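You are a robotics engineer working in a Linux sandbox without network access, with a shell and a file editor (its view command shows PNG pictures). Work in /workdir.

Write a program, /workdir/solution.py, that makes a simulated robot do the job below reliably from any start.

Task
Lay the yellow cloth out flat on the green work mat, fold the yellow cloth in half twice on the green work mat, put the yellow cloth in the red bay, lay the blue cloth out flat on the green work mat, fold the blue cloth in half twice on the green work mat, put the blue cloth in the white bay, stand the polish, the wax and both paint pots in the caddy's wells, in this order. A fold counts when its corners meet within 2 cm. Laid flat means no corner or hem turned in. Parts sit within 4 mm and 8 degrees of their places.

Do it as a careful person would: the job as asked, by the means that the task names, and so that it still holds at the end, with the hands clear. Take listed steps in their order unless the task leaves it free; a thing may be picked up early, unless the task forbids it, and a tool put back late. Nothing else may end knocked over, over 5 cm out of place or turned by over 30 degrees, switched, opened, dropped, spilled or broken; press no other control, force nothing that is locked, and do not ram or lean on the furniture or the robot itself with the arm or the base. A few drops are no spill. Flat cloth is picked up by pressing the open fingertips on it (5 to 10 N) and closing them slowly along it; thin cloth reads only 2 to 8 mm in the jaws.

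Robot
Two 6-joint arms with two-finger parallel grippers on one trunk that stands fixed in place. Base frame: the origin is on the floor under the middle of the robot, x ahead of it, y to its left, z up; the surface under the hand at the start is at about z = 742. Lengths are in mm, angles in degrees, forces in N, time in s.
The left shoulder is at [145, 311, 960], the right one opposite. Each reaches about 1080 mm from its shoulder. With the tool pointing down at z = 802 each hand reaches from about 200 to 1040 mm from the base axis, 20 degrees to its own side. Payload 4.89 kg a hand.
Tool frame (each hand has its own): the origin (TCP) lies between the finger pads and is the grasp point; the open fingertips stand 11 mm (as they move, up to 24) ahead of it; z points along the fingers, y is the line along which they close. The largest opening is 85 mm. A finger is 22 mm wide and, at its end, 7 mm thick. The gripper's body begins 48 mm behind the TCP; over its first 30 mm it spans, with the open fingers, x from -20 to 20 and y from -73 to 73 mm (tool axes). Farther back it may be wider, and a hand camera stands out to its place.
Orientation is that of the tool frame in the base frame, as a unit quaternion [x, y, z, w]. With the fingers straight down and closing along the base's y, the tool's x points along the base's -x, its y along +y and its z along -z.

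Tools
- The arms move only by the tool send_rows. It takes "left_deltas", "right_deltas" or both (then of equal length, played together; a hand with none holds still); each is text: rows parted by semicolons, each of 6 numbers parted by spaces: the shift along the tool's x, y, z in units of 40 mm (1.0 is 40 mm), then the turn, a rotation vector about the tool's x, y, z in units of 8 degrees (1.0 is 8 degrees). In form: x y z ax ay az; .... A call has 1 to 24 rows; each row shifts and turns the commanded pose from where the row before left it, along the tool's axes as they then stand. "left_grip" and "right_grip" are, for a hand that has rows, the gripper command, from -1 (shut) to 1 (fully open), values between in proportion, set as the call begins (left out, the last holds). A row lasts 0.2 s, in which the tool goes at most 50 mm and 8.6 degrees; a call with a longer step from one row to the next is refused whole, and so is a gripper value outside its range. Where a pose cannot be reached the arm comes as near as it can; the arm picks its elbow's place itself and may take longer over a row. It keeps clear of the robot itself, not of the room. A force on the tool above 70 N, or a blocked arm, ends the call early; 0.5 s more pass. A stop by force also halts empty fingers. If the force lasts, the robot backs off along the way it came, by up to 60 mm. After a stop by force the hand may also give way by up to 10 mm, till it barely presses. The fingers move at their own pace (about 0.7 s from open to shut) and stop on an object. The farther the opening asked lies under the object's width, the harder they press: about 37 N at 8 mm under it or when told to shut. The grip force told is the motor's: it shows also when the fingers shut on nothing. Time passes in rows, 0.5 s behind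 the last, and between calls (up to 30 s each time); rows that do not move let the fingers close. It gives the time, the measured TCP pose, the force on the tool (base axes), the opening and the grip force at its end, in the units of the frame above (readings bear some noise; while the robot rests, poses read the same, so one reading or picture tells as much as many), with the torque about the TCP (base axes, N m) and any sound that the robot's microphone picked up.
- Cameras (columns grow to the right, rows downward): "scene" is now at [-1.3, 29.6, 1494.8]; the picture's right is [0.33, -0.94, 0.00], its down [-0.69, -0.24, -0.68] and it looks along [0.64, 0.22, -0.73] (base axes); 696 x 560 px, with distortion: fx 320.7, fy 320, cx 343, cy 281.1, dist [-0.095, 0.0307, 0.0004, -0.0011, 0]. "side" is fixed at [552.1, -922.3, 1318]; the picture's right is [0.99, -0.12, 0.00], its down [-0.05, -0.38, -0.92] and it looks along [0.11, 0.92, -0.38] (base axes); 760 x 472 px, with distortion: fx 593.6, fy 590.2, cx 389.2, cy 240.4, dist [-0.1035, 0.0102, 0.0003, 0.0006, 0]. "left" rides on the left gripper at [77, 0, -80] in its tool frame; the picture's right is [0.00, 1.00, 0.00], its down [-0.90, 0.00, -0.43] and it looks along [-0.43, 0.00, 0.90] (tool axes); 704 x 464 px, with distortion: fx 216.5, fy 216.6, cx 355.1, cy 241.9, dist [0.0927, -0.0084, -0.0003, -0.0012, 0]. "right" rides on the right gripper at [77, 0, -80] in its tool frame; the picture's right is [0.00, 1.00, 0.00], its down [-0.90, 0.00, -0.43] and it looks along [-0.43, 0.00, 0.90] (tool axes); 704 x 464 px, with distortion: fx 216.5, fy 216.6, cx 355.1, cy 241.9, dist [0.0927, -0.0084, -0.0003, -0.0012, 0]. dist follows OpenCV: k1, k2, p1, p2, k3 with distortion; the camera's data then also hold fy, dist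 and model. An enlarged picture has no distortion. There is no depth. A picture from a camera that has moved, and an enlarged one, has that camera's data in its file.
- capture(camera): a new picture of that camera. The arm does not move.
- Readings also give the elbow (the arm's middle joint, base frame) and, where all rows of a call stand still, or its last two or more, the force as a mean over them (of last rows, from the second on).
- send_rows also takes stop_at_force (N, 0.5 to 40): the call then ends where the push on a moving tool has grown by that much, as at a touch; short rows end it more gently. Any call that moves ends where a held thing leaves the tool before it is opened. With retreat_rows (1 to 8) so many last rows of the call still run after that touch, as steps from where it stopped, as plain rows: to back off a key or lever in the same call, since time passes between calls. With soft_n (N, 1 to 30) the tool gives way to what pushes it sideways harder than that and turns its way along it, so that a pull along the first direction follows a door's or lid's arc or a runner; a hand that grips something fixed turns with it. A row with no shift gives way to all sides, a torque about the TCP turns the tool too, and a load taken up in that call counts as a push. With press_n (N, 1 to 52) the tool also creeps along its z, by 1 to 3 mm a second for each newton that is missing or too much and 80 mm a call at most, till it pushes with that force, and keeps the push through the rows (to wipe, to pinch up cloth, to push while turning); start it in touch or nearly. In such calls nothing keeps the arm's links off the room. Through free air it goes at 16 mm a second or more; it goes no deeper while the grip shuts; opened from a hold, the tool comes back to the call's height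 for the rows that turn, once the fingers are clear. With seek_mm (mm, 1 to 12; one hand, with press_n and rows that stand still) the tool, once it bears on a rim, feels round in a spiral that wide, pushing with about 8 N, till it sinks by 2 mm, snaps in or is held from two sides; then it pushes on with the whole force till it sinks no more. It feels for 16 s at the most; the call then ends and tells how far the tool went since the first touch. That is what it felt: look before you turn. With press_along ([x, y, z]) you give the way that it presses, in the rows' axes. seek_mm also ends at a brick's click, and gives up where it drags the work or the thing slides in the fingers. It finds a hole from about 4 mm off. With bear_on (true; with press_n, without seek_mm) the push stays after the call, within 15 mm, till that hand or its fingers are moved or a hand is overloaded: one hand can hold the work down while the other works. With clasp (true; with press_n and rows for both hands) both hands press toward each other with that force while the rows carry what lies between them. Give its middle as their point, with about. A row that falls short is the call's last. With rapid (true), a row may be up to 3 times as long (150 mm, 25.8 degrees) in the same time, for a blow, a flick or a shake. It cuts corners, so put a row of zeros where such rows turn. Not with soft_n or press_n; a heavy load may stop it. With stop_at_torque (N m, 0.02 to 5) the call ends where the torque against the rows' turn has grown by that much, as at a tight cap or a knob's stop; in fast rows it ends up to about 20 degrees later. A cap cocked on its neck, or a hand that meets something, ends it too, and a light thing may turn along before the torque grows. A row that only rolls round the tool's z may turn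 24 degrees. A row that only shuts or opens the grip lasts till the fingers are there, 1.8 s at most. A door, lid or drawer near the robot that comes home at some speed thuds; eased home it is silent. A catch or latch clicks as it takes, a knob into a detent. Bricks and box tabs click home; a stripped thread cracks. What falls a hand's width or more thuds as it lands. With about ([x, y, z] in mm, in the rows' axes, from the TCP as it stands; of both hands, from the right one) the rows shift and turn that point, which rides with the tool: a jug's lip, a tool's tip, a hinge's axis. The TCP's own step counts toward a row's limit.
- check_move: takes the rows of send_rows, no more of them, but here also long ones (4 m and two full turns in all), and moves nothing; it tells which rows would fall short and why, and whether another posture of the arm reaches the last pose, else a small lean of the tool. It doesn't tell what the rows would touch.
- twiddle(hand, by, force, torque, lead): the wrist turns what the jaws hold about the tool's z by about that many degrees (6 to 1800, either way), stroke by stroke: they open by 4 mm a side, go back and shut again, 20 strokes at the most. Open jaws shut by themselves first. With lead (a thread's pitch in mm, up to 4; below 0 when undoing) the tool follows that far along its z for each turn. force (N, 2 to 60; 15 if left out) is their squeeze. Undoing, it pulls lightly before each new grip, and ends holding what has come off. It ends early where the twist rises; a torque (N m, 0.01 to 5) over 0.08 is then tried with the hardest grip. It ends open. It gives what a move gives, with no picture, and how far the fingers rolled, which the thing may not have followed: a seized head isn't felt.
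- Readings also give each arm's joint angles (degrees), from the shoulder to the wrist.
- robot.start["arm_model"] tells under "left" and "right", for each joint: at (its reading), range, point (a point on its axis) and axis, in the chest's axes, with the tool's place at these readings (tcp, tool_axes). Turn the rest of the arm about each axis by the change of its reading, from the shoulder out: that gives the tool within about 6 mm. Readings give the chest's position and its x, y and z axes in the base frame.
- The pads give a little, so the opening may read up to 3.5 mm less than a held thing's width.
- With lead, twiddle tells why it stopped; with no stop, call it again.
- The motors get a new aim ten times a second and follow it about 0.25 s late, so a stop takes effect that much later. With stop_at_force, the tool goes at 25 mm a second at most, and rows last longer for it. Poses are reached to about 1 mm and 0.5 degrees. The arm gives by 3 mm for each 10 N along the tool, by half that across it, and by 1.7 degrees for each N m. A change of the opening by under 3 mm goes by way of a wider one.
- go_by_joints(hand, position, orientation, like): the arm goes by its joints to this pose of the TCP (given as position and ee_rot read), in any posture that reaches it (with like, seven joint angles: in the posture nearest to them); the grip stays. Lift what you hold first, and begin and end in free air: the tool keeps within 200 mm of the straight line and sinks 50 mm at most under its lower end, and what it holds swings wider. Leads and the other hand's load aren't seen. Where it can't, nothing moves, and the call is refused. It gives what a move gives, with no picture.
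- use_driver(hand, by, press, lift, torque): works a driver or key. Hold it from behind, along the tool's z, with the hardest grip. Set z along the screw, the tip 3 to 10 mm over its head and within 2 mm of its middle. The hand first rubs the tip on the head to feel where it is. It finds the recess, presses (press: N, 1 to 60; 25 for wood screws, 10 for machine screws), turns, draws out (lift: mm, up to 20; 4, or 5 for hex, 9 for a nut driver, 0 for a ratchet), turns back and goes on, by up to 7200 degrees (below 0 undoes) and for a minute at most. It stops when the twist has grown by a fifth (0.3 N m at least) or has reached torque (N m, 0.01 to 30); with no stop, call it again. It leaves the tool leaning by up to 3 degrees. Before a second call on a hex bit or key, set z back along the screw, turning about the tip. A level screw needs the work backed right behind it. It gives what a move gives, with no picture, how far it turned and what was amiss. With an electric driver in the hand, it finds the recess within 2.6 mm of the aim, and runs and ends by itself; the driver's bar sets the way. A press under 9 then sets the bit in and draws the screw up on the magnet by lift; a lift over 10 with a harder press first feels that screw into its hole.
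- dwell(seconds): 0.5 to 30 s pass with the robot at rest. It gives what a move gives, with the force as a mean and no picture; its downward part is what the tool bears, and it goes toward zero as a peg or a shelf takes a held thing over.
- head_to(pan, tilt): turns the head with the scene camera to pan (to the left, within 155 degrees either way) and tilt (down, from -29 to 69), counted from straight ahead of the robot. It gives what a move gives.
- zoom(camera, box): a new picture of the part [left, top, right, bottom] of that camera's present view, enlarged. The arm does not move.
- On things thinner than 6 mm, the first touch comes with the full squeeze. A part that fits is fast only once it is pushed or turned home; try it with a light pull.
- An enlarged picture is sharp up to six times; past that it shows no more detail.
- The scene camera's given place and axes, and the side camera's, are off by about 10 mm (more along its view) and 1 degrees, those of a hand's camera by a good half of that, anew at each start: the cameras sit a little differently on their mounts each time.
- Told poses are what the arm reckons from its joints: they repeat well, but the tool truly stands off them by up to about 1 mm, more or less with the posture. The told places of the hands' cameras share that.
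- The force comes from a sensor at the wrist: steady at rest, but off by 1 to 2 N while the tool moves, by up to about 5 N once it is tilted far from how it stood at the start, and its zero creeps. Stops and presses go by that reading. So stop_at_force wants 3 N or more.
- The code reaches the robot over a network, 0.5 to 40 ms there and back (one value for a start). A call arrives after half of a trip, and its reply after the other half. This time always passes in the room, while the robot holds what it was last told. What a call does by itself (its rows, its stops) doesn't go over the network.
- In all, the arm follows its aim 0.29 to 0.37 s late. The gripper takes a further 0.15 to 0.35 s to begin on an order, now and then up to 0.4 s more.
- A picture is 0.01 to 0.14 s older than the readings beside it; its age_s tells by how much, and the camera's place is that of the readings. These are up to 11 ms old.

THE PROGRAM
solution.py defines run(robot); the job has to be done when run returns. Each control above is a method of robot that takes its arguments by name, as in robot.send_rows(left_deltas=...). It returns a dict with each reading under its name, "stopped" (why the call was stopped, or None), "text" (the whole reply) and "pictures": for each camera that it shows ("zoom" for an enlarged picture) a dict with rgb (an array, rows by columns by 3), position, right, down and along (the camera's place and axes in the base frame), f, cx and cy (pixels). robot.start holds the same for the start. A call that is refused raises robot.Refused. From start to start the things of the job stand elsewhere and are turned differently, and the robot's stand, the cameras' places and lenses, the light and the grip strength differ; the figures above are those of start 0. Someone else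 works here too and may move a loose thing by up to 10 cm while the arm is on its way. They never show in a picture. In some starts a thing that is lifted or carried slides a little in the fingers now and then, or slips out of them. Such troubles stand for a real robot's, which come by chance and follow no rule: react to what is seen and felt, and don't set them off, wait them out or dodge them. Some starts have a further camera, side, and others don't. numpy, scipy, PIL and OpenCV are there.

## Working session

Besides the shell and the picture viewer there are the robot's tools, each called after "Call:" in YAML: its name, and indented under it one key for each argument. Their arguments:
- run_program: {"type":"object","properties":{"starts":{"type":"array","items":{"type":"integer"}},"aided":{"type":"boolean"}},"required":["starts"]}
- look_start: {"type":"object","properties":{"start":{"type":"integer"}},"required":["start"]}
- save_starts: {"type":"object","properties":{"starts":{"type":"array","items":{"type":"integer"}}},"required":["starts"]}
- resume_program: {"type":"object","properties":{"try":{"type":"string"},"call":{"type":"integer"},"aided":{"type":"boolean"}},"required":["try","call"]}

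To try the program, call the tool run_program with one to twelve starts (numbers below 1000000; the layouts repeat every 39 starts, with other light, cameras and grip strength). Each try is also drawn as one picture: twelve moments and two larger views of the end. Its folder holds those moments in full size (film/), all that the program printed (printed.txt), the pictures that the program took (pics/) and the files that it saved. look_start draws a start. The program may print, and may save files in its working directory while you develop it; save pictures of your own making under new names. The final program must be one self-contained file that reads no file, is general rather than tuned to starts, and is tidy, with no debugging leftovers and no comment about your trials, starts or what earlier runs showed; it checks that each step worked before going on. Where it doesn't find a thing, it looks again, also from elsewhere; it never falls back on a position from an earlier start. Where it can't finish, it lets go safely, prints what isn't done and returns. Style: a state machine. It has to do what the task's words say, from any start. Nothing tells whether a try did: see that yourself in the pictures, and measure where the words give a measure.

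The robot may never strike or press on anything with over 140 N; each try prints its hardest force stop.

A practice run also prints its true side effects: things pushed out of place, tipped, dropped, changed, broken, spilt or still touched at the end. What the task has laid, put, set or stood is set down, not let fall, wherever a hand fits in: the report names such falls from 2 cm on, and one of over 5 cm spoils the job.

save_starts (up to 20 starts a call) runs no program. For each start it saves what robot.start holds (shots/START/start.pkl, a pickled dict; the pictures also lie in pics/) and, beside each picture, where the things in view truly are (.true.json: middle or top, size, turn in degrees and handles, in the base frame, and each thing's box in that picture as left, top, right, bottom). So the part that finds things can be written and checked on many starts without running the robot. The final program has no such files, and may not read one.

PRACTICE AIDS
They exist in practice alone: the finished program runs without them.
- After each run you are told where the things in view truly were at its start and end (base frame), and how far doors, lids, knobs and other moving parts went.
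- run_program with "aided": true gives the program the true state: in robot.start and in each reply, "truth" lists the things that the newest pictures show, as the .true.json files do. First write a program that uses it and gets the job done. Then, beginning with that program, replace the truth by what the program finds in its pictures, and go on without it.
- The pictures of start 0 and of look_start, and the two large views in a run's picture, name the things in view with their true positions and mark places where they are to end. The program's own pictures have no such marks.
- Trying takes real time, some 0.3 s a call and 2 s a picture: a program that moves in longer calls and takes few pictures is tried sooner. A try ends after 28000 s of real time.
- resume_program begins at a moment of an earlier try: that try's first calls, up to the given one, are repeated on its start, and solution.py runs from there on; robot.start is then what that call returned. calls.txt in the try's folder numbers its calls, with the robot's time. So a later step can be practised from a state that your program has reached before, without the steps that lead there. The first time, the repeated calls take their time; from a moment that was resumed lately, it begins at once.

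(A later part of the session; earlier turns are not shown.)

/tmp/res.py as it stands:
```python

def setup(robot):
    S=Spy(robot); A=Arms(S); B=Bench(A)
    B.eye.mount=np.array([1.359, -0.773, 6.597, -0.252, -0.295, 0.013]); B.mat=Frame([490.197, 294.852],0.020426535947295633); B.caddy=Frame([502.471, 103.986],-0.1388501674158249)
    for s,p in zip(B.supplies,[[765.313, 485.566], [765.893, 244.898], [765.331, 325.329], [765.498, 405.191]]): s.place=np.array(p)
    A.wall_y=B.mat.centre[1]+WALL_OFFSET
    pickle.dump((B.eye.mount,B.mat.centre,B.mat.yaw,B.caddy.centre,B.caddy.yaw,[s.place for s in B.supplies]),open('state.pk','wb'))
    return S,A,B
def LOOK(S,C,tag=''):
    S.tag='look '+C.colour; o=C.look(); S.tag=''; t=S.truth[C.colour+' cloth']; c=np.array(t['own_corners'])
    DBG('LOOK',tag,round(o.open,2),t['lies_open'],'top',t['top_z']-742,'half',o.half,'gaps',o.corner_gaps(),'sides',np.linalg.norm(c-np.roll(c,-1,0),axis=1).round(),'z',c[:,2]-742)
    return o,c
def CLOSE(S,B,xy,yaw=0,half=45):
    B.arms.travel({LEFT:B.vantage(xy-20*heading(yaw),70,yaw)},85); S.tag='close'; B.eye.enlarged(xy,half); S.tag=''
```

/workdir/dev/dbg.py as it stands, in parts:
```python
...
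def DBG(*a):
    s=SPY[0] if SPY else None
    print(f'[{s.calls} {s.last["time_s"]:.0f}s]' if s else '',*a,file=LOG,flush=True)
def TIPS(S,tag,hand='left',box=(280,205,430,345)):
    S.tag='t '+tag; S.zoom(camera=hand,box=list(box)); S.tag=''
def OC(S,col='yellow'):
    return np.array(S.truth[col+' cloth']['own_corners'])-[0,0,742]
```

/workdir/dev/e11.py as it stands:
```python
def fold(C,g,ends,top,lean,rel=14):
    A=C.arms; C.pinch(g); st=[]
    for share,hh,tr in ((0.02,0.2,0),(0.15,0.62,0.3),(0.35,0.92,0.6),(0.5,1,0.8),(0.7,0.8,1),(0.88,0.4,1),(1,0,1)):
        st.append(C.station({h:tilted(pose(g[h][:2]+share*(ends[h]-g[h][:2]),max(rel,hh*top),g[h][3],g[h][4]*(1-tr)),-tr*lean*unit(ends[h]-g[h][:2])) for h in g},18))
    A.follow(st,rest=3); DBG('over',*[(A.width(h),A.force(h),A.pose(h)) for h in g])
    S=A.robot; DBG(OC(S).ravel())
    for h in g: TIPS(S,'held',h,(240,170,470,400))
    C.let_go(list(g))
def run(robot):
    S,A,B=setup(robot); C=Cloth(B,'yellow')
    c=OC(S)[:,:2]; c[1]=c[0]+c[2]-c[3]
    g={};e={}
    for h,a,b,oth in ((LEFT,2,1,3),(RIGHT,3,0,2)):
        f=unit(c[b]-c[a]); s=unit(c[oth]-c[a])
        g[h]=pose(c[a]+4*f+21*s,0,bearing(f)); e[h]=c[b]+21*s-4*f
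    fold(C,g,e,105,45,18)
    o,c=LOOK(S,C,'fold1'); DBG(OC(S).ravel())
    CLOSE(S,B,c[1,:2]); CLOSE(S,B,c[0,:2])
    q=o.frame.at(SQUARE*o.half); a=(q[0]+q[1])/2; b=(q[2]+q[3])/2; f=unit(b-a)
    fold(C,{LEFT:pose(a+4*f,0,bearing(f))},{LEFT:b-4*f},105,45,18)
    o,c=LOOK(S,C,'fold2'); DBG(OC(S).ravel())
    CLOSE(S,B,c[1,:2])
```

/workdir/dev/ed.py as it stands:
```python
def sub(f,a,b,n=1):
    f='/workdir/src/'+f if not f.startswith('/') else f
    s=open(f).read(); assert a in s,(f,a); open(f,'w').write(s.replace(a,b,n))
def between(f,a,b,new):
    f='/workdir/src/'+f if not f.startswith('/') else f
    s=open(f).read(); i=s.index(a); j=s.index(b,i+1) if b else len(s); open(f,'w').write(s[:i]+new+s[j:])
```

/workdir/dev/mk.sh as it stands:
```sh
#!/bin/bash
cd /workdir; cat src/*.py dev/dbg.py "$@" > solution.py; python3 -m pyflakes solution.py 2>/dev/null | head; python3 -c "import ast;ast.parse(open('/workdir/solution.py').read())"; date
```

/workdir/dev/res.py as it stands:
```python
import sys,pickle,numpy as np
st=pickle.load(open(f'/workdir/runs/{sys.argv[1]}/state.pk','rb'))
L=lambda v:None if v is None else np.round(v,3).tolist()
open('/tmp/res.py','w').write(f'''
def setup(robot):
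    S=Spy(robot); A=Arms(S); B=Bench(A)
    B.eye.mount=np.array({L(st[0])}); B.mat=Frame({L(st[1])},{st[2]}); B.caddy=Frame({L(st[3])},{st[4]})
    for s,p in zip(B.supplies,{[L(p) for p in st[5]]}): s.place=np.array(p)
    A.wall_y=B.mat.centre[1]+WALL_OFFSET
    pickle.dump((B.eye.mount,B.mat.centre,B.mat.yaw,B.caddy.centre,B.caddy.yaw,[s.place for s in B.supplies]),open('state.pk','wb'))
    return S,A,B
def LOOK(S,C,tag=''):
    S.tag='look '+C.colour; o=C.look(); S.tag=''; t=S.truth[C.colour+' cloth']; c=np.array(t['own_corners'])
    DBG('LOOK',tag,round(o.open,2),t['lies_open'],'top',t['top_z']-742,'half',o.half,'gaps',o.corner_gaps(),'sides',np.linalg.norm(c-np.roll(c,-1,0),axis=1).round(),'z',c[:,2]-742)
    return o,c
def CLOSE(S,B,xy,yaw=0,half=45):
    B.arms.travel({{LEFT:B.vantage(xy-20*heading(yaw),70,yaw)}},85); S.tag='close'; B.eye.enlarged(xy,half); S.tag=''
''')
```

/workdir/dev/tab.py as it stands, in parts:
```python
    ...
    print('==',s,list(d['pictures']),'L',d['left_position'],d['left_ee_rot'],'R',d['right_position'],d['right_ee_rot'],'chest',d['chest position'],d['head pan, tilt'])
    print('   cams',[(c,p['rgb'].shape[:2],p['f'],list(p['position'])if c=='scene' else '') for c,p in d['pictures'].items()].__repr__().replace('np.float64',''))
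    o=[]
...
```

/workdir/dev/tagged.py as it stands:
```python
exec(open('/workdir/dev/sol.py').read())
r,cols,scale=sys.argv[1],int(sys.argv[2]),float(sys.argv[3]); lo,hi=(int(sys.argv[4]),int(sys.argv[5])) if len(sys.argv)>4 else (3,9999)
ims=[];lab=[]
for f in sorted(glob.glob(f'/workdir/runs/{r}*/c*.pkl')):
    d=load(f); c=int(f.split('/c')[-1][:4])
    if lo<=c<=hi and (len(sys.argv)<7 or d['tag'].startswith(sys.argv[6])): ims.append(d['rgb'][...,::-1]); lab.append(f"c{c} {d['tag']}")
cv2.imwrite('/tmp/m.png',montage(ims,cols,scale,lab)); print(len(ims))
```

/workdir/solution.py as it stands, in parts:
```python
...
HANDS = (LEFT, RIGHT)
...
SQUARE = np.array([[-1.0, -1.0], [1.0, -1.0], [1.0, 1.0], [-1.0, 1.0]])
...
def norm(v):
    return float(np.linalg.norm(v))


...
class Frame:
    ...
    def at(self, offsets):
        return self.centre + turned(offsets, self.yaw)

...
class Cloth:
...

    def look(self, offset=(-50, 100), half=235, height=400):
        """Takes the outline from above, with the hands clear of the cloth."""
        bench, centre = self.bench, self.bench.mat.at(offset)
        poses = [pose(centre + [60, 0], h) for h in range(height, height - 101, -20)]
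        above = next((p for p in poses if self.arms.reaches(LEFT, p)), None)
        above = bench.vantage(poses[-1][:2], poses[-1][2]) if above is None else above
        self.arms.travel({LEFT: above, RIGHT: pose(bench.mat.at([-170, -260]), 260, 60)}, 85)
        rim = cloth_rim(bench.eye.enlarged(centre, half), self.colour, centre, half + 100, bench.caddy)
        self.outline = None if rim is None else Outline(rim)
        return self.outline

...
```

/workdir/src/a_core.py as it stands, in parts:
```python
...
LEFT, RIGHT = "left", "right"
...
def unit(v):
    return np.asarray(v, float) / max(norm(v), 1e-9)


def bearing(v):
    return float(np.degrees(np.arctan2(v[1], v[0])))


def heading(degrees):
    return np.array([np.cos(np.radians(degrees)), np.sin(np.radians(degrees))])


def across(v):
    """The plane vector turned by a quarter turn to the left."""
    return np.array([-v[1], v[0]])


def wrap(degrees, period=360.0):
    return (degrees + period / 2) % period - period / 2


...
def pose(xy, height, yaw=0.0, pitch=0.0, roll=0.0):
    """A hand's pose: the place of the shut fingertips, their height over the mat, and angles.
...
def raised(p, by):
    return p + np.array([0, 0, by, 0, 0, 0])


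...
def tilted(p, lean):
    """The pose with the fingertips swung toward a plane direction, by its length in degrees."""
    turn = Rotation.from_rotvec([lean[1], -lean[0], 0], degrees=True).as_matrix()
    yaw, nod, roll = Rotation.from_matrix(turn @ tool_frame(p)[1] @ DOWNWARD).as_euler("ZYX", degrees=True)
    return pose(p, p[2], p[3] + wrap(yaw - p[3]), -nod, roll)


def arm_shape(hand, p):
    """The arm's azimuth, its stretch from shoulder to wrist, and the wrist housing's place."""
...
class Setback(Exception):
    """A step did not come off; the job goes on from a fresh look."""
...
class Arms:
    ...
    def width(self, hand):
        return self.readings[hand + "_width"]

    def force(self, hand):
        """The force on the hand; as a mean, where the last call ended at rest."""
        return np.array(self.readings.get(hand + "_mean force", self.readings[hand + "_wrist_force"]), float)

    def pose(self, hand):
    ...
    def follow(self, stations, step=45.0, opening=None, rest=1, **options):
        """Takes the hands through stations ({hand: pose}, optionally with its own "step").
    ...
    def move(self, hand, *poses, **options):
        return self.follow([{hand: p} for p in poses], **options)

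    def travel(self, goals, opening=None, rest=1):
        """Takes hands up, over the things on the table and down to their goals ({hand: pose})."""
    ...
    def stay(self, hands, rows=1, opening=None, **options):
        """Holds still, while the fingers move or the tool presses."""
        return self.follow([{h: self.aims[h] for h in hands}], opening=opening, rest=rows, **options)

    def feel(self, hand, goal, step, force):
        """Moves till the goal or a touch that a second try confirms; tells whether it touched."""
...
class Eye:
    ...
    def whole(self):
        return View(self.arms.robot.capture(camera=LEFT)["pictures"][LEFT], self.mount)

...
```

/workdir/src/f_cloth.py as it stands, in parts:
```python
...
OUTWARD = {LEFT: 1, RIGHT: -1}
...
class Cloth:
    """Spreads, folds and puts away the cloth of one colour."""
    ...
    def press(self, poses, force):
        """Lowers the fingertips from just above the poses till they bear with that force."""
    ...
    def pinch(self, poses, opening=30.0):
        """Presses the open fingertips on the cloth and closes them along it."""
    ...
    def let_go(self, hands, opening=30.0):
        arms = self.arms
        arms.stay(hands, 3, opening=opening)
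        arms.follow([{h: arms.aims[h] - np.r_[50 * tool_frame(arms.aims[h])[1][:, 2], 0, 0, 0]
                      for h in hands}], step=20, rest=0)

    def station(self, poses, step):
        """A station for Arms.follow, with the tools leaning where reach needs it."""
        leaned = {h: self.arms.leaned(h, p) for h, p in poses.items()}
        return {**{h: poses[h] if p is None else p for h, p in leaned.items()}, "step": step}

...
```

Call:
resume_program:
  try: "013_start12"
  call: 110
  aided: true

```text
start 12: the program ran to its end; ended at 280 s after 67 calls; force stops 0; side effects: none; picture: runs/023_start12/film.png
truly, at the start (base frame, mm): yellow cloth middle [425.0, 711.0, 754.0], its own corners [[379.0, 789.0, 741.0], [395.0, 702.0, 741.0], [444.0, 616.0, 741.0], [548.0, 722.0, 744.0]], 32% lying open; green work mat top [490.0, 295.0, 742.0], turned -90.0 degrees; red bay top [389.0, 103.0, 746.0], turned -90.0 degrees; blue cloth middle [694.0, 679.0, 755.0], its own corners [[597.0, 716.0, 749.0], [680.0, 655.0, 741.0], [820.0, 611.0, 741.0], [679.0, 782.0, 745.0]], 38% lying open; white bay top [617.0, 103.0, 746.0], turned -90.0 degrees; polish bottle middle [427.0, 443.0, 786.0], turned 62.0 degrees; wax tin middle [425.0, 355.0, 760.0], turned 136.0 degrees; paint pot middle [649.0, 417.0, 762.0], turned -49.0 degrees; paint pot middle [522.0, 295.0, 762.0], turned -166.0 degrees; polishing caddy middle [503.0, 103.0, 752.0], turned -90.0 degrees; instruction sheet middle [385.0, -150.0, 750.0], its own corners [[273.0, -87.0, 750.0], [288.0, -235.0, 750.0], [497.0, -213.0, 750.0], [482.0, -66.0, 750.0]], 100% lying open
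truly, at the end (base frame, mm): yellow cloth middle [522.0, 366.0, 744.0], its own corners [[635.0, 227.0, 743.0], [636.0, 454.0, 752.0], [408.0, 505.0, 743.0], [392.0, 260.0, 743.0]], 94% lying open; green work mat top [490.0, 295.0, 742.0], turned -90.0 degrees; red bay top [389.0, 103.0, 746.0], turned -90.0 degrees; blue cloth middle [694.0, 679.0, 755.0], its own corners [[597.0, 716.0, 749.0], [680.0, 655.0, 741.0], [820.0, 611.0, 741.0], [679.0, 782.0, 745.0]], 38% lying open; white bay top [617.0, 103.0, 746.0], turned -90.0 degrees; polish bottle middle [765.0, 485.0, 784.0], turned 62.0 degrees; wax tin middle [766.0, 245.0, 758.0], turned 136.0 degrees; paint pot middle [766.0, 405.0, 760.0], turned -49.0 degrees; paint pot middle [766.0, 325.0, 760.0], turned -166.0 degrees; instruction sheet middle [385.0, -150.0, 750.0], its own corners [[273.0, -87.0, 750.0], [288.0, -235.0, 750.0], [497.0, -213.0, 750.0], [482.0, -66.0, 750.0]], 100% lying open; polishing caddy middle [503.0, 103.0, 752.0], turned -90.0 degrees
```

```bash
cd /workdir; cat runs/023*/log.txt | sed 's/np.float64//g; s/array//g'
```

```text
[6 213s] 0 0 30 [(8.04, 31.0, 0.6), (7.66, 0.7, 1.0), (8.04, -4.4, 0.8)]
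[12 219s] 30 0 30 [(8.14, 1.6, 1.1), (8.93, 0.8, 1.3), (8.82, 1.2, 1.3)]
[18 226s] 60 0 30 [(10.46, -18.8, 0.9), (10.49, 1.1, 1.3), (11.0, 1.6, 1.3)]
[24 232s] 90 0 30 [(8.05, 0.3, 1.1), (8.62, -3.0, 0.9), (8.34, 0.9, 1.2)]
[30 241s] -45 0 30 [(4.99, 4.9, 0.8), (4.97, 4.9, 0.8), (4.94, 4.9, 0.8)]
[36 248s] 0 4 30 [(8.47, 0.2, 1.8), (8.43, 1.4, 1.7), (8.51, 1.2, 1.6)]
[42 253s] 0 -4 30 [(8.76, 4.8, 1.0), (9.4, 14.4, 1.0), (9.84, 30.0, 0.9)]
[48 259s] 0 15 30 [(8.16, -0.4, 3.9), (8.72, 2.4, 3.9), (9.07, 2.5, 4.0)]
[54 266s] 0 -15 30 [(6.43, 10.8, 3.2), (6.95, 12.4, 3.2), (6.75, 5.8, 3.3)]
[60 272s] 0 0 0 [(11.3, 0.1, 2.0), (11.6, 1.5, 2.1), (12.29, 42.2, 0.9)]
[66 279s] 90 0 0 [(10.54, 1.2, 1.8), (12.58, 74.1, 0.9), (10.81, -0.5, 1.8)]
```

```bash
cd /workdir && cat > dev/e10.py <<'E'
def run(robot):
    S,A,B=setup(robot); C=Cloth(B,'yellow')
    def hem(i,j,t,d=6):
        c=OC(S)[:,:2]; c[1]=c[0]+c[2]-c[3]; a=unit(c[j]-c[i]); n=across(a); n*=np.sign(n@(c.mean(0)-c[i]))
        return c[i]+t*a+d*n,wrap(bearing(n),180)
    T=[(2,3,21,30,0),(2,3,90,30,0.5),(2,3,150,40,0),(2,3,215,30,0.5),(2,1,60,30,0),(2,1,120,30,0.5),(2,3,21,30,0.5),(2,3,55,40,0.5),(2,3,120,30,1.0)]
    for i,j,t,op,dz in T:
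        xy,yaw=hem(i,j,t); p=pose(xy,0,yaw)
        try:
            A.move(LEFT,raised(p,20),raised(p,4),opening=op,rest=0); A.move(LEFT,raised(p,-4),step=2,stop_at_force=3,rest=0); z=A.pose(LEFT)[2]
            if dz: A.move(LEFT,raised(A.aims[LEFT],-dz),rest=0)
            A.stay([LEFT],1,opening=0); DBG(i,j,t,op,dz,'z',z.round(1),A.pose(LEFT)[2].round(1),'w',A.width(LEFT),A.force(LEFT)[2],A.readings['left_wrist_force'][2])
            A.move(LEFT,raised(p,5),rest=0); TIPS(S,str(A.width(LEFT)))
        except Setback as e: DBG('stop')
        A.move(LEFT,raised(p,20),opening=op,step=5,rest=0)
E
dev/mk.sh /tmp/res.py dev/e10.py
```

```text
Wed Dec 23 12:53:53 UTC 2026
```

Call:
resume_program:
  try: "013_start12"
  call: 110
  aided: true

```text
start 12: the program ran to its end; ended at 305 s after 61 calls; force stops 0; side effects: none; picture: runs/024_start12/film.png
truly, at the start (base frame, mm): yellow cloth middle [425.0, 711.0, 754.0], its own corners [[379.0, 789.0, 741.0], [395.0, 702.0, 741.0], [444.0, 616.0, 741.0], [548.0, 722.0, 744.0]], 32% lying open; green work mat top [490.0, 295.0, 742.0], turned -90.0 degrees; red bay top [389.0, 103.0, 746.0], turned -90.0 degrees; blue cloth middle [694.0, 679.0, 755.0], its own corners [[597.0, 716.0, 749.0], [680.0, 655.0, 741.0], [820.0, 611.0, 741.0], [679.0, 782.0, 745.0]], 38% lying open; white bay top [617.0, 103.0, 746.0], turned -90.0 degrees; polish bottle middle [427.0, 443.0, 786.0], turned 62.0 degrees; wax tin middle [425.0, 355.0, 760.0], turned 136.0 degrees; paint pot middle [649.0, 417.0, 762.0], turned -49.0 degrees; paint pot middle [522.0, 295.0, 762.0], turned -166.0 degrees; polishing caddy middle [503.0, 103.0, 752.0], turned -90.0 degrees; instruction sheet middle [385.0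, -150.0, 750.0], its own corners [[273.0, -87.0, 750.0], [288.0, -235.0, 750.0], [497.0, -213.0, 750.0], [482.0, -66.0, 750.0]], 100% lying open
truly, at the end (base frame, mm): yellow cloth middle [497.0, 385.0, 745.0], its own corners [[611.0, 244.0, 743.0], [600.0, 475.0, 752.0], [384.0, 515.0, 743.0], [367.0, 292.0, 743.0]], 88% lying open; green work mat top [490.0, 295.0, 742.0], turned -90.0 degrees; red bay top [389.0, 103.0, 746.0], turned -90.0 degrees; blue cloth middle [694.0, 679.0, 755.0], its own corners [[597.0, 716.0, 749.0], [680.0, 655.0, 741.0], [820.0, 611.0, 741.0], [679.0, 782.0, 745.0]], 38% lying open; white bay top [617.0, 103.0, 746.0], turned -90.0 degrees; polish bottle middle [765.0, 485.0, 784.0], turned 62.0 degrees; wax tin middle [766.0, 245.0, 758.0], turned 136.0 degrees; paint pot middle [766.0, 405.0, 760.0], turned -49.0 degrees; paint pot middle [766.0, 325.0, 760.0], turned -166.0 degrees; polishing caddy middle [503.0, 103.0, 752.0], turned -90.0 degrees; instruction sheet middle [385.0, -150.0, 750.0], its own corners [[273.0, -87.0, 750.0], [288.0, -235.0, 750.0], [497.0, -213.0, 750.0], [482.0, -66.0, 750.0]], 100% lying open
```

```bash
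cd /workdir; cat runs/024*/log.txt | sed 's/np.float64//g; s/array//g'; python3 dev/tagged.py 024 5 0.3 3 999
```

```text
[4 217s] 2 3 21 30 0 z 1.1 1.4 w 2.4 3.11 0.0
[11 228s] 2 3 90 30 0.5 z 1.2 1.5 w 2.0 3.79 3.5
[17 239s] 2 3 150 40 0 z 0.2 2.5 w 2.4 7.65 1.6
[24 246s] 2 3 215 30 0.5 z 0.9 1.7 w 0.0 4.4 0.8
[30 258s] 2 1 60 30 0 z 1.3 1.8 w 2.0 2.07 2.0
[37 264s] 2 1 120 30 0.5 z 1.0 1.4 w 2.0 3.15 5.1
[44 278s] 2 3 21 30 0.5 z 1.2 1.7 w 2.4 4.53 -2.3
[51 290s] 2 3 55 40 0.5 z 0.0 2.5 w 2.0 10.16 2.6
[58 302s] 2 3 120 30 1.0 z 0.8 0.9 w 1.7 12.18 55.6
9
```

View /tmp/m.png

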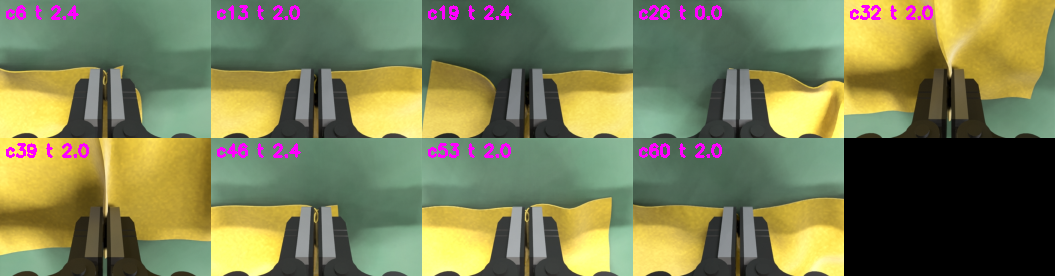

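```bash
cd /workdir && python3 - <<'E'
exec(open('dev/ed.py').read())
between('f_cloth.py','    def press(self, poses','    def let_go','''    def pinch(self, poses, opening=30.0):
        """Presses the open fingertips on the cloth and closes them along it."""
        arms = self.arms
        arms.travel({h: raised(p, 55) for h, p in poses.items()}, opening, rest=0)
        for push in (0.5, 1.3):
            arms.follow([{h: raised(p, 7 + 11 * np.sin(np.radians(abs(p[4])))) for h, p in poses.items()}],
                        step=20, rest=0)
            for hand, p in poses.items():
                arms.feel(hand, raised(p, -7), 2, 3)
            arms.follow([{h: raised(arms.aims[h], -push) for h in poses}], rest=0)
            z = [arms.pose(h)[2].round(1) for h in poses]  # DBG
            arms.stay(poses, 1, opening=0)
            DBG('   shut', z, *[(h[0], arms.width(h), arms.force(h)[2]) for h in poses])
            poses = {h: p for h, p in poses.items() if arms.width(h) < 1}
            if not poses:
                return
            arms.follow([{h: raised(p, 25) for h, p in poses.items()}], step=20, rest=0)
            arms.stay(poses, 1, opening=opening)
        raise Setback("the fingers missed the cloth")

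''')
E
dev/mk.sh /tmp/res.py dev/e11.py
```

```text
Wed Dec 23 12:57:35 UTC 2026
```

Call:
resume_program:
  try: "013_start12"
  call: 110
  aided: true

```text
start 12: the program crashed; ended at 260 s after 36 calls; force stops 0; side effects: none; picture: runs/025_start12/film.png
truly, at the start (base frame, mm): yellow cloth middle [425.0, 711.0, 754.0], its own corners [[379.0, 789.0, 741.0], [395.0, 702.0, 741.0], [444.0, 616.0, 741.0], [548.0, 722.0, 744.0]], 32% lying open; green work mat top [490.0, 295.0, 742.0], turned -90.0 degrees; red bay top [389.0, 103.0, 746.0], turned -90.0 degrees; blue cloth middle [694.0, 679.0, 755.0], its own corners [[597.0, 716.0, 749.0], [680.0, 655.0, 741.0], [820.0, 611.0, 741.0], [679.0, 782.0, 745.0]], 38% lying open; white bay top [617.0, 103.0, 746.0], turned -90.0 degrees; polish bottle middle [427.0, 443.0, 786.0], turned 62.0 degrees; wax tin middle [425.0, 355.0, 760.0], turned 136.0 degrees; paint pot middle [649.0, 417.0, 762.0], turned -49.0 degrees; paint pot middle [522.0, 295.0, 762.0], turned -166.0 degrees; polishing caddy middle [503.0, 103.0, 752.0], turned -90.0 degrees; instruction sheet middle [385.0, -150.0, 750.0], its own corners [[273.0, -87.0, 750.0], [288.0, -235.0, 750.0], [497.0, -213.0, 750.0], [482.0, -66.0, 750.0]], 100% lying open
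truly, at the end (base frame, mm): yellow cloth middle [579.0, 383.0, 746.0], its own corners [[601.0, 218.0, 743.0], [658.0, 447.0, 743.0], [643.0, 475.0, 754.0], [452.0, 405.0, 743.0]], 57% lying open; green work mat top [490.0, 295.0, 742.0], turned -90.0 degrees; red bay top [389.0, 103.0, 746.0], turned -90.0 degrees; blue cloth middle [694.0, 679.0, 755.0], its own corners [[597.0, 716.0, 749.0], [680.0, 655.0, 741.0], [820.0, 611.0, 741.0], [679.0, 782.0, 745.0]], 38% lying open; white bay top [617.0, 103.0, 746.0], turned -90.0 degrees; polish bottle middle [765.0, 485.0, 784.0], turned 62.0 degrees; wax tin middle [766.0, 245.0, 758.0], turned 136.0 degrees; paint pot middle [766.0, 405.0, 760.0], turned -49.0 degrees; paint pot middle [766.0, 325.0, 760.0], turned -166.0 degrees; polishing caddy middle [503.0, 103.0, 752.0], turned -90.0 degrees; instruction sheet middle [385.0, -150.0, 750.0], its own corners [[273.0, -87.0, 750.0], [288.0, -235.0, 750.0], [497.0, -213.0, 750.0], [482.0, -66.0, 750.0]], 100% lying open
Traceback (most recent call last):
  File "solution.py", line 1047, in run
    fold(C,{LEFT:pose(a+4*f,0,bearing(f))},{LEFT:b-4*f},105,45,18)
    ~~~~^^^^^^^^^^^^^^^^^^^^^^^^^^^^^^^^^^^^^^^^^^^^^^^^^^^^^^^^^^
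  File "solution.py", line 1029, in fold
    A=C.arms; C.pinch(g); st=[]
              ~~~~~~~^^^
  File "solution.py", line 875, in pinch
    raise Setback("the fingers missed the cloth")
<run_path>.Setback: the fingers missed the cloth
```

```bash
cd /workdir && cat > dev/log.sh <<'E'
#!/bin/bash
for r in /workdir/runs/$1*; do echo "== $(basename $r)"; sed 's/np.float64(\([^)]*\))/\1/g; s/array(\([^)]*\))/\1/g; s/\. /  /g; s/\.,/,/g; s/\.\]/]/g; s/  */ /g; s/\(\.[0-9][0-9]\)[0-9]*/\1/g' $r/log.txt | grep -E "${2:-.}" | cut -c1-${3:-220}; done
E
chmod +x dev/log.sh; dev/log.sh 025;  rm /tmp/m.png; python3 dev/tagged.py 025 4 0.5 3 999 
```

```text
== 025_start12
[9 222s] shut [1.2, 1.0] ('l', 2.4, 2.99) ('r', 1.4, 2.55)
[11 228s] over (2.4, [-1.3, 1.6, -1.3], [647.7, 451.5, 17.6, -7.7, -45 , 0 ]) (0.7, [-0.4, 0.3, -1.4], [633.1, 248.5, 17.4, -7.5, -26.7, 15.5])
[11 228s] [623 222 1 658 451 1 640 464 18 455 394 1]
[17 235s] LOOK fold1 0.59 0.56 top 28.0 half [103.1 131.3] gaps [82.5 6.2 13.8 94.7] sides [231 35 204 240] z [ 1 1 12 1]
[17 235s] [623 222 1 658 450 1 641 478 12 455 394 1]
[27 250s] shut [1.0] ('l', 0.0, 2.53)
[34 258s] shut [0.9] ('l', 0.0, 3.22)
5
```

View /tmp/m.png

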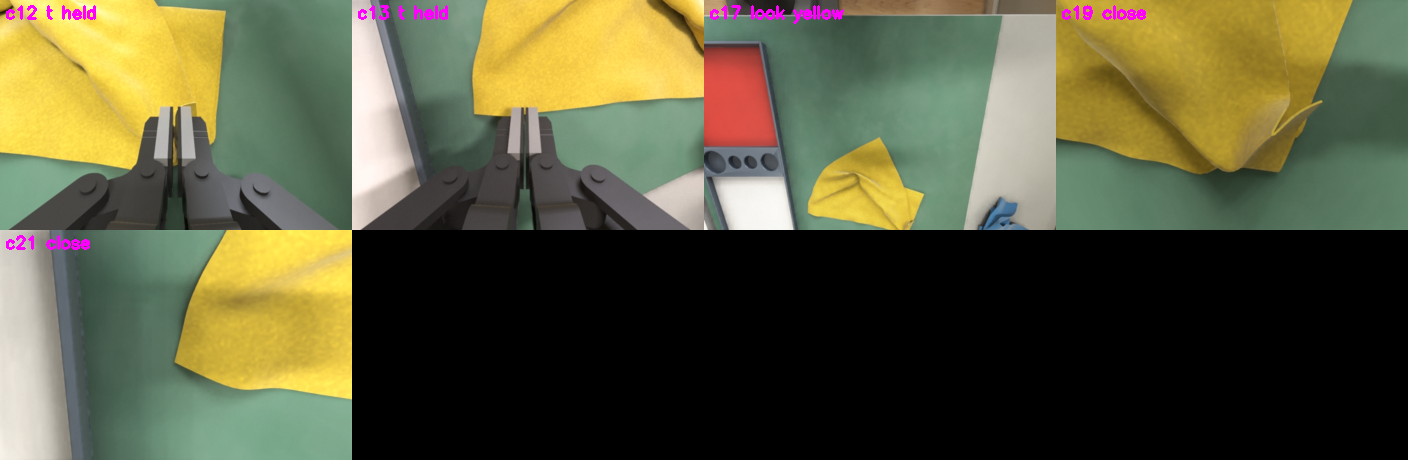

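```bash
cd /workdir && python3 - <<'E'
exec(open('dev/ed.py').read())
between('/workdir/dev/e11.py','def run(robot)',None,'''def run(robot):
    S,A,B=setup(robot); C=Cloth(B,'yellow')
    c=OC(S)[:,:2]; q=c[0]+c[2]-c[3]; d=unit(q-c.mean(0)); yaw=bearing(d)-90
    CLOSE(S,B,c[1],yaw); CLOSE(S,B,c[1],yaw+90)
    A.move(LEFT,pose(q-55*d,30,yaw),pose(q-55*d,3.5,yaw),opening=0,step=15); DBG(A.pose(LEFT),A.force(LEFT))
    for k in (-25,-15,-5,15):
        A.move(LEFT,pose(q+k*d,3.5,yaw),step=5); DBG(k,OC(S).ravel())
        if k<-10: TIPS(S,'sweep')
    A.move(LEFT,pose(q+15*d,25,yaw)); CLOSE(S,B,c[1],yaw); DBG(OC(S).ravel())
    A.move(LEFT,pose(q-16*d,30,yaw),pose(q-16*d,5,yaw),opening=0,step=15); A.feel(LEFT,pose(q-16*d,-4,yaw),2,3); DBG('pat',A.pose(LEFT),OC(S).ravel())
    CLOSE(S,B,c[1],yaw); DBG(OC(S).ravel())
    c=OC(S)[:,:2]; c[1]=c[0]+c[2]-c[3]
    g={};e={}
    for h,a,b,oth in ((LEFT,2,1,3),(RIGHT,3,0,2)):
        f=unit(c[b]-c[a]); s=unit(c[oth]-c[a])
        g[h]=pose(c[a]+17*f+9*s,0,bearing(f)-90*OUTWARD[h]); e[h]=c[b]+12*s-25*f
    fold(C,g,e,105,45,22)
    o,c=LOOK(S,C,'fold1'); DBG(OC(S).ravel())
    CLOSE(S,B,c[1,:2],-90); CLOSE(S,B,c[0,:2],90)
''')
E
dev/mk.sh /tmp/res.py dev/e11.py
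```

```text
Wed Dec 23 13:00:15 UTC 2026
```

Call:
resume_program:
  try: "013_start12"
  call: 110
  aided: true

```text
start 12: the program ran to its end; ended at 279 s after 47 calls; force stops 0; side effects: none; picture: runs/026_start12/film.png
truly, at the start (base frame, mm): yellow cloth middle [425.0, 711.0, 754.0], its own corners [[379.0, 789.0, 741.0], [395.0, 702.0, 741.0], [444.0, 616.0, 741.0], [548.0, 722.0, 744.0]], 32% lying open; green work mat top [490.0, 295.0, 742.0], turned -90.0 degrees; red bay top [389.0, 103.0, 746.0], turned -90.0 degrees; blue cloth middle [694.0, 679.0, 755.0], its own corners [[597.0, 716.0, 749.0], [680.0, 655.0, 741.0], [820.0, 611.0, 741.0], [679.0, 782.0, 745.0]], 38% lying open; white bay top [617.0, 103.0, 746.0], turned -90.0 degrees; polish bottle middle [427.0, 443.0, 786.0], turned 62.0 degrees; wax tin middle [425.0, 355.0, 760.0], turned 136.0 degrees; paint pot middle [649.0, 417.0, 762.0], turned -49.0 degrees; paint pot middle [522.0, 295.0, 762.0], turned -166.0 degrees; polishing caddy middle [503.0, 103.0, 752.0], turned -90.0 degrees; instruction sheet middle [385.0, -150.0, 750.0], its own corners [[273.0, -87.0, 750.0], [288.0, -235.0, 750.0], [497.0, -213.0, 750.0], [482.0, -66.0, 750.0]], 100% lying open
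truly, at the end (base frame, mm): yellow cloth middle [587.0, 356.0, 745.0], its own corners [[620.0, 221.0, 743.0], [649.0, 468.0, 745.0], [664.0, 474.0, 750.0], [643.0, 230.0, 744.0]], 53% lying open; green work mat top [490.0, 295.0, 742.0], turned -90.0 degrees; red bay top [389.0, 103.0, 746.0], turned -90.0 degrees; blue cloth middle [694.0, 679.0, 755.0], its own corners [[597.0, 716.0, 749.0], [680.0, 655.0, 741.0], [820.0, 611.0, 741.0], [679.0, 782.0, 745.0]], 38% lying open; white bay top [617.0, 103.0, 746.0], turned -90.0 degrees; polish bottle middle [765.0, 485.0, 784.0], turned 62.0 degrees; wax tin middle [766.0, 245.0, 758.0], turned 136.0 degrees; paint pot middle [766.0, 405.0, 760.0], turned -49.0 degrees; paint pot middle [766.0, 325.0, 760.0], turned -166.0 degrees; polishing caddy middle [503.0, 103.0, 752.0], turned -90.0 degrees; instruction sheet middle [385.0, -150.0, 750.0], its own corners [[273.0, -87.0, 750.0], [288.0, -235.0, 750.0], [497.0, -213.0, 750.0], [482.0, -66.0, 750.0]], 100% lying open; desk lamp middle [844.0, -160.0, 978.0], turned -66.0 degrees
```

```bash
cd /workdir; dev/log.sh 026;  rm /tmp/m.png; python3 dev/tagged.py 026 4 0.5 3 999 
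```

```text
== 026_start12
[6 216s] [611.2 436.8 4.3 -50.5 0.1 -0.2] [-1.2 0.5 -0.8]
[7 218s] -25 [636 227 1 647 460 15 409 505 4 392 260 1]
[9 219s] -15 [636 227 1 655 466 12 409 505 4 392 260 1]
[11 221s] -5 [636 227 1 660 469 3 409 505 4 392 260 1]
[12 222s] 15 [636 227 1 652 464 15 409 505 4 392 260 1]
[15 225s] [636 227 1 652 464 15 409 505 4 392 260 1]
[18 230s] pat [641.8 461.5 1.4 -50.4 0.2 -0.1] [636 227 1 660 469 1 409 505 4 392 260 1]
[20 231s] [636 227 1 657 467 10 409 505 4 392 260 1]
[28 247s] shut [1.2, 0.9] ('l', 2.0, 2.73) ('r', 0.7, 2.47)
[35 256s] shut [0.9] ('r', 2.0, 4.19)
[36 262s] over (2.0, [-0.2, 1 , -1.1], [627.3, 463.2, 21.5, -98.1, -0.6, -45.1]) (2.0, [-0.2, 0.6, -1.1], [612 , 241.2, 21 , 82.1, 12.6, 30.1])
[36 262s] [620 222 1 647 466 11 625 469 19 600 240 15]
[42 270s] LOOK fold1 0.56 0.53 top 12.0 half [ 71.7 130.7] gaps [14.1 14.6 8.8 4.8] sides [249 17 245 25] z [1 3 8 2]
[42 270s] [620 221 1 649 468 3 664 474 8 643 230 2]
11
```

View /tmp/m.png

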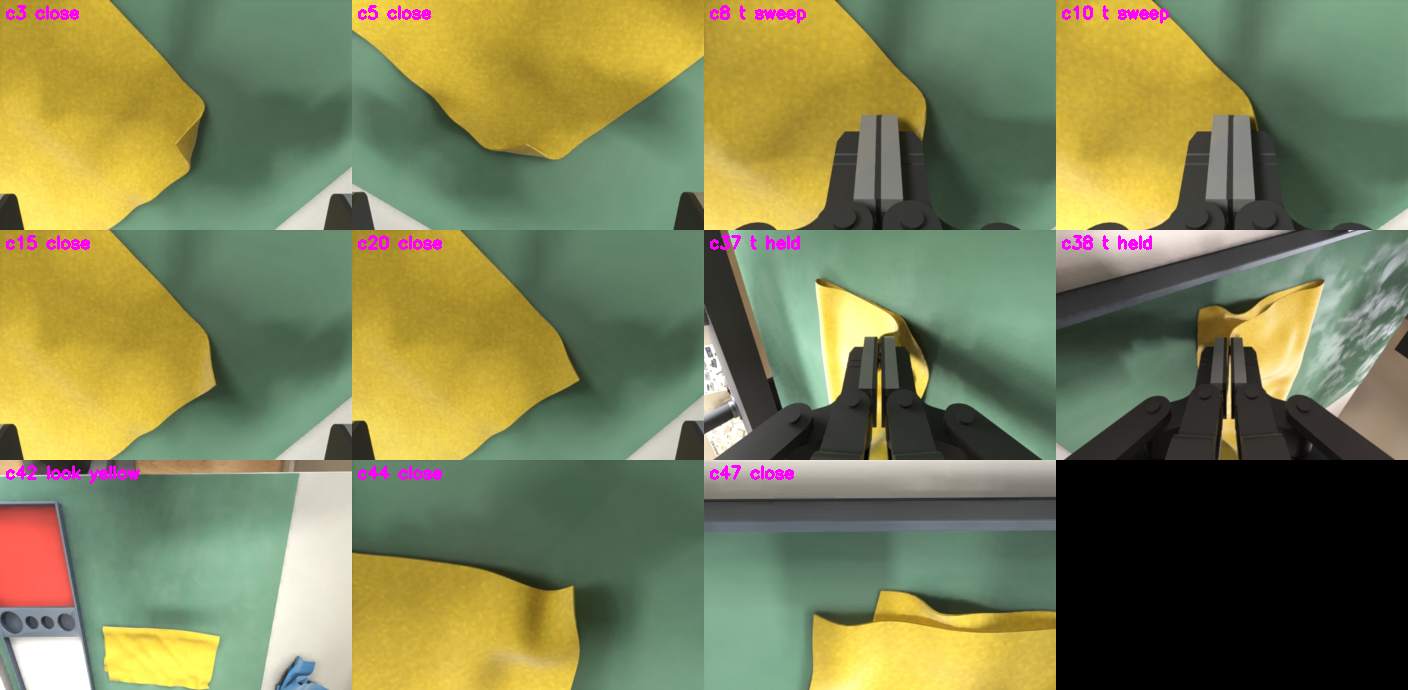

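```bash
cd /workdir && python3 - <<'E'
exec(open('dev/ed.py').read())
between('/workdir/dev/e11.py','def run(robot)',None,'''def run(robot):
    S,A,B=setup(robot); C=Cloth(B,'yellow')
    c=OC(S)[:,:2]; q=c[0]+c[2]-c[3]; d=unit(q-c.mean(0)); yaw=bearing(d)-90
    A.stay(HANDS,1,opening=0); DBG('empty',A.width(LEFT),A.width(RIGHT))
    A.move(LEFT,pose(q-55*d,30,yaw),pose(q-55*d,3.5,yaw),opening=0,step=45,rest=0)
    A.move(LEFT,pose(q-18*d,3.5,yaw),step=8,rest=0); A.feel(LEFT,pose(q-18*d,-4,yaw),2,3); A.move(LEFT,pose(q-18*d,25,yaw)); DBG(OC(S).ravel())
    c=OC(S)[:,:2]
    g={};e={}
    for h,a,b,oth in ((LEFT,2,1,3),(RIGHT,3,0,2)):
        f=unit(c[b]-c[a]); s=unit(c[oth]-c[a])
        g[h]=pose(c[a]+17*f+9*s,0,bearing(f)-90*OUTWARD[h]); e[h]=(lambda b=b,s=s,f=f:OC(S)[b,:2]+10*s-34*f)
    fold(C,g,e,105,35,20)
    o,c=LOOK(S,C,'fold1'); DBG(OC(S).ravel())
    q=o.frame.at(SQUARE*o.half); a=(q[0]+q[1])/2; b=(q[2]+q[3])/2
    a,b=[o.rim[np.linalg.norm(o.rim-p,axis=1).argmin()] for p in (a,b)]; f=unit(b-a)
    fold(C,{LEFT:pose(a+17*f,0,bearing(f)-90)},{LEFT:lambda:b-45*f},105,40,22)
    o,c=LOOK(S,C,'fold2'); DBG(OC(S).ravel())
    CLOSE(S,B,c[1,:2]); CLOSE(S,B,c[1,:2],-120)
''')
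sub('/workdir/dev/e11.py','C.pinch(g); st=[]','C.pinch(g); st=[]; ends={h:e() for h,e in ends.items()}; TIPS(A.robot,"shut")')
E
dev/mk.sh /tmp/res.py dev/e11.py; sed -i 's/def look(self, offset=(-50, 100), half=235, height=400)/def look(self, offset=(0, 100), half=235, height=400)/' solution.py
```

```text
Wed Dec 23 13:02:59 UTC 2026
```

Call:
resume_program:
  try: "013_start12"
  call: 110
  aided: true

```text
start 12: the program ran to its end; ended at 275 s after 40 calls; force stops 0; side effects: none; picture: runs/027_start12/film.png
truly, at the start (base frame, mm): yellow cloth middle [425.0, 711.0, 754.0], its own corners [[379.0, 789.0, 741.0], [395.0, 702.0, 741.0], [444.0, 616.0, 741.0], [548.0, 722.0, 744.0]], 32% lying open; green work mat top [490.0, 295.0, 742.0], turned -90.0 degrees; red bay top [389.0, 103.0, 746.0], turned -90.0 degrees; blue cloth middle [694.0, 679.0, 755.0], its own corners [[597.0, 716.0, 749.0], [680.0, 655.0, 741.0], [820.0, 611.0, 741.0], [679.0, 782.0, 745.0]], 38% lying open; white bay top [617.0, 103.0, 746.0], turned -90.0 degrees; polish bottle middle [427.0, 443.0, 786.0], turned 62.0 degrees; wax tin middle [425.0, 355.0, 760.0], turned 136.0 degrees; paint pot middle [649.0, 417.0, 762.0], turned -49.0 degrees; paint pot middle [522.0, 295.0, 762.0], turned -166.0 degrees; polishing caddy middle [503.0, 103.0, 752.0], turned -90.0 degrees; instruction sheet middle [385.0, -150.0, 750.0], its own corners [[273.0, -87.0, 750.0], [288.0, -235.0, 750.0], [497.0, -213.0, 750.0], [482.0, -66.0, 750.0]], 100% lying open
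truly, at the end (base frame, mm): yellow cloth middle [566.0, 408.0, 752.0], its own corners [[644.0, 469.0, 754.0], [645.0, 469.0, 754.0], [617.0, 459.0, 753.0], [585.0, 320.0, 745.0]], 32% lying open; green work mat top [490.0, 295.0, 742.0], turned -90.0 degrees; red bay top [389.0, 103.0, 746.0], turned -90.0 degrees; blue cloth middle [694.0, 679.0, 755.0], its own corners [[597.0, 716.0, 749.0], [680.0, 655.0, 741.0], [820.0, 611.0, 741.0], [679.0, 782.0, 745.0]], 38% lying open; white bay top [617.0, 103.0, 746.0], turned -90.0 degrees; polish bottle middle [765.0, 485.0, 784.0], turned 62.0 degrees; wax tin middle [766.0, 245.0, 758.0], turned 136.0 degrees; paint pot middle [766.0, 405.0, 760.0], turned -49.0 degrees; paint pot middle [766.0, 325.0, 760.0], turned -166.0 degrees; instruction sheet middle [385.0, -150.0, 750.0], its own corners [[273.0, -87.0, 750.0], [288.0, -235.0, 750.0], [497.0, -213.0, 750.0], [482.0, -66.0, 750.0]], 100% lying open; polishing caddy middle [503.0, 103.0, 752.0], turned -90.0 degrees
```

```bash
cd /workdir; dev/log.sh 027;  rm /tmp/m.png; python3 dev/tagged.py 027 4 0.5 3 999 
```

```text
== 027_start12
[2 208s] empty 0.0 0.0
[7 216s] [636 227 1 651 462 14 409 505 4 392 260 1]
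[15 232s] shut [1.1, 0.8] ('l', 2.0, 2.18) ('r', 1.4, 2.23)
[17 237s] over (1.7, [-0.4, 1 , -1.2], [607.5, 465.1, 20.2, -99.9, 0.8, -34.9]) (0.7, [-0.1, 0.5, -0.7], [596.9, 244 , 20.5, 82.4, 7.5, 25.8])
[17 237s] [629 230 1 643 469 14 604 472 15 454 282 1]
[23 245s] LOOK fold1 0.64 0.61 top 27.0 half [107.8 126.4] gaps [23.8 6.9 37.2 44 ] sides [240 39 241 183] z [ 1 14 20 2]
[23 245s] [629 230 1 643 469 14 604 470 20 454 282 2]
[29 258s] shut [0.9] ('l', 2.0, 2.57)
[31 263s] over (2.0, [ 0.8, 0.9, -0.1], [571.5, 445.7, 21.1, -12.6, -0.1, -40 ])
[31 263s] [643 469 12 645 469 12 614 459 14 585 320 3]
[36 268s] LOOK fold2 0.33 0.32 top 45.0 half [75.1 83.8] gaps [32.3 40.6 12.3 3.9] sides [ 1 30 143 161] z [12 12 11 3]
[36 268s] [644 469 12 645 469 12 617 459 11 585 320 3]
9
```

View /tmp/m.png

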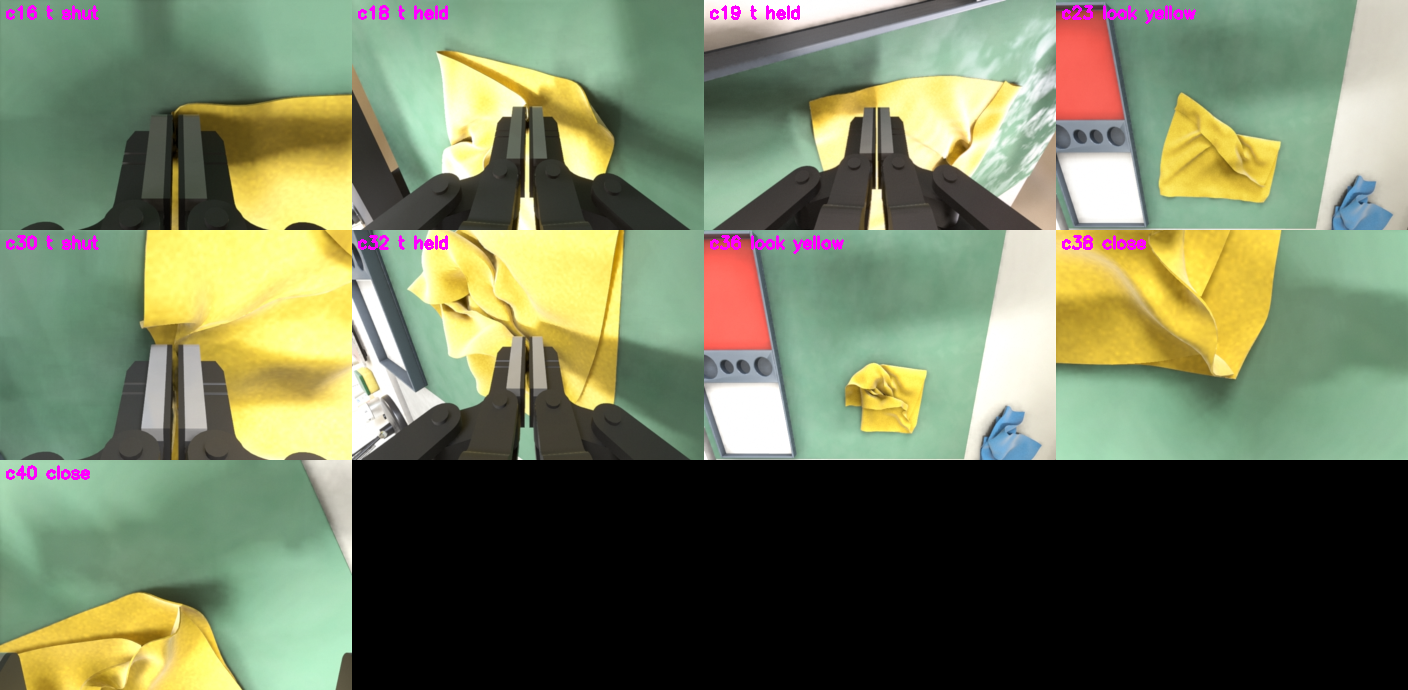

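```bash
cd /workdir && python3 - <<'E'
exec(open('dev/ed.py').read())
sub('f_cloth.py','for push in (0.5, 1.3):','for extra in (0.0, 0.7):')
sub('f_cloth.py','''arms.follow([{h: raised(arms.aims[h], -push) for h in poses}], rest=0)''','''push = {h: extra + np.interp(arm_shape(h, p)[1], [400, 500], [0.5, 1.5]) for h, p in poses.items()}
            arms.follow([{h: raised(arms.aims[h], -push[h]) for h in poses}], rest=0)''')
sub('f_cloth.py','arms.width(h) < 1}','arms.width(h) < 1.5}')
sub('f_cloth.py','offset=(-50, 100)','offset=(0, 100)')
exec(open('dev/sol.py').read())
print([arm_shape('left',pose([x,440],0))[1].__round__() for x in (412,460,518,578,640)])
E
cat > dev/e12.py <<'E'
def midfold(C,g,f,back=60,top=135,lean=35):
    A=C.arms; S=A.robot; C.pinch(g); TIPS(S,'shut'); DBG(OC(S).ravel())
    def st(way): return [C.station({h:tilted(pose(g[h][:2]+x*f,hh,g[h][3]),-tr*lean*f) for h in g},16) for x,hh,tr in way]
    A.follow(st(((0,top,0),(-back,top,0))),rest=3); DBG('up',OC(S).ravel()); S.tag='up'; C.bench.eye.whole()
    A.follow(st([(x-back,hh,tr) for x,hh,tr in ((15,115,0),(50,90,0.4),(100,50,1),(135,20,1),(150,10,1))]),rest=1); DBG('over',*[(A.width(h),A.force(h),A.pose(h)) for h in g])
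    C.let_go(list(g))
def run(robot):
    S,A,B=setup(robot); C=Cloth(B,'yellow')
    c=OC(S)[:,:2]; c[1]=[660,469]
    g={}
    for h,a,b,oth in ((LEFT,2,1,3),(RIGHT,3,0,2)):
        f=unit(c[b]-c[a]); s=unit(c[oth]-c[a])
        g[h]=pose((c[a]+c[b])/2+12*s,0,bearing(f)-90*OUTWARD[h])
    midfold(C,g,f)
    o,c=LOOK(S,C,'fold1'); DBG(OC(S).ravel())
    f=heading(o.frame.yaw+90)
    midfold(C,{LEFT:pose(o.frame.centre,0,o.frame.yaw)},f)
    o,c=LOOK(S,C,'fold2'); DBG(OC(S).ravel())
    CLOSE(S,B,c[1,:2])
E
dev/mk.sh /tmp/res.py dev/e12.py
```

```text
[231, 282, 342, 404, 467]
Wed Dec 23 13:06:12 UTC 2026
```

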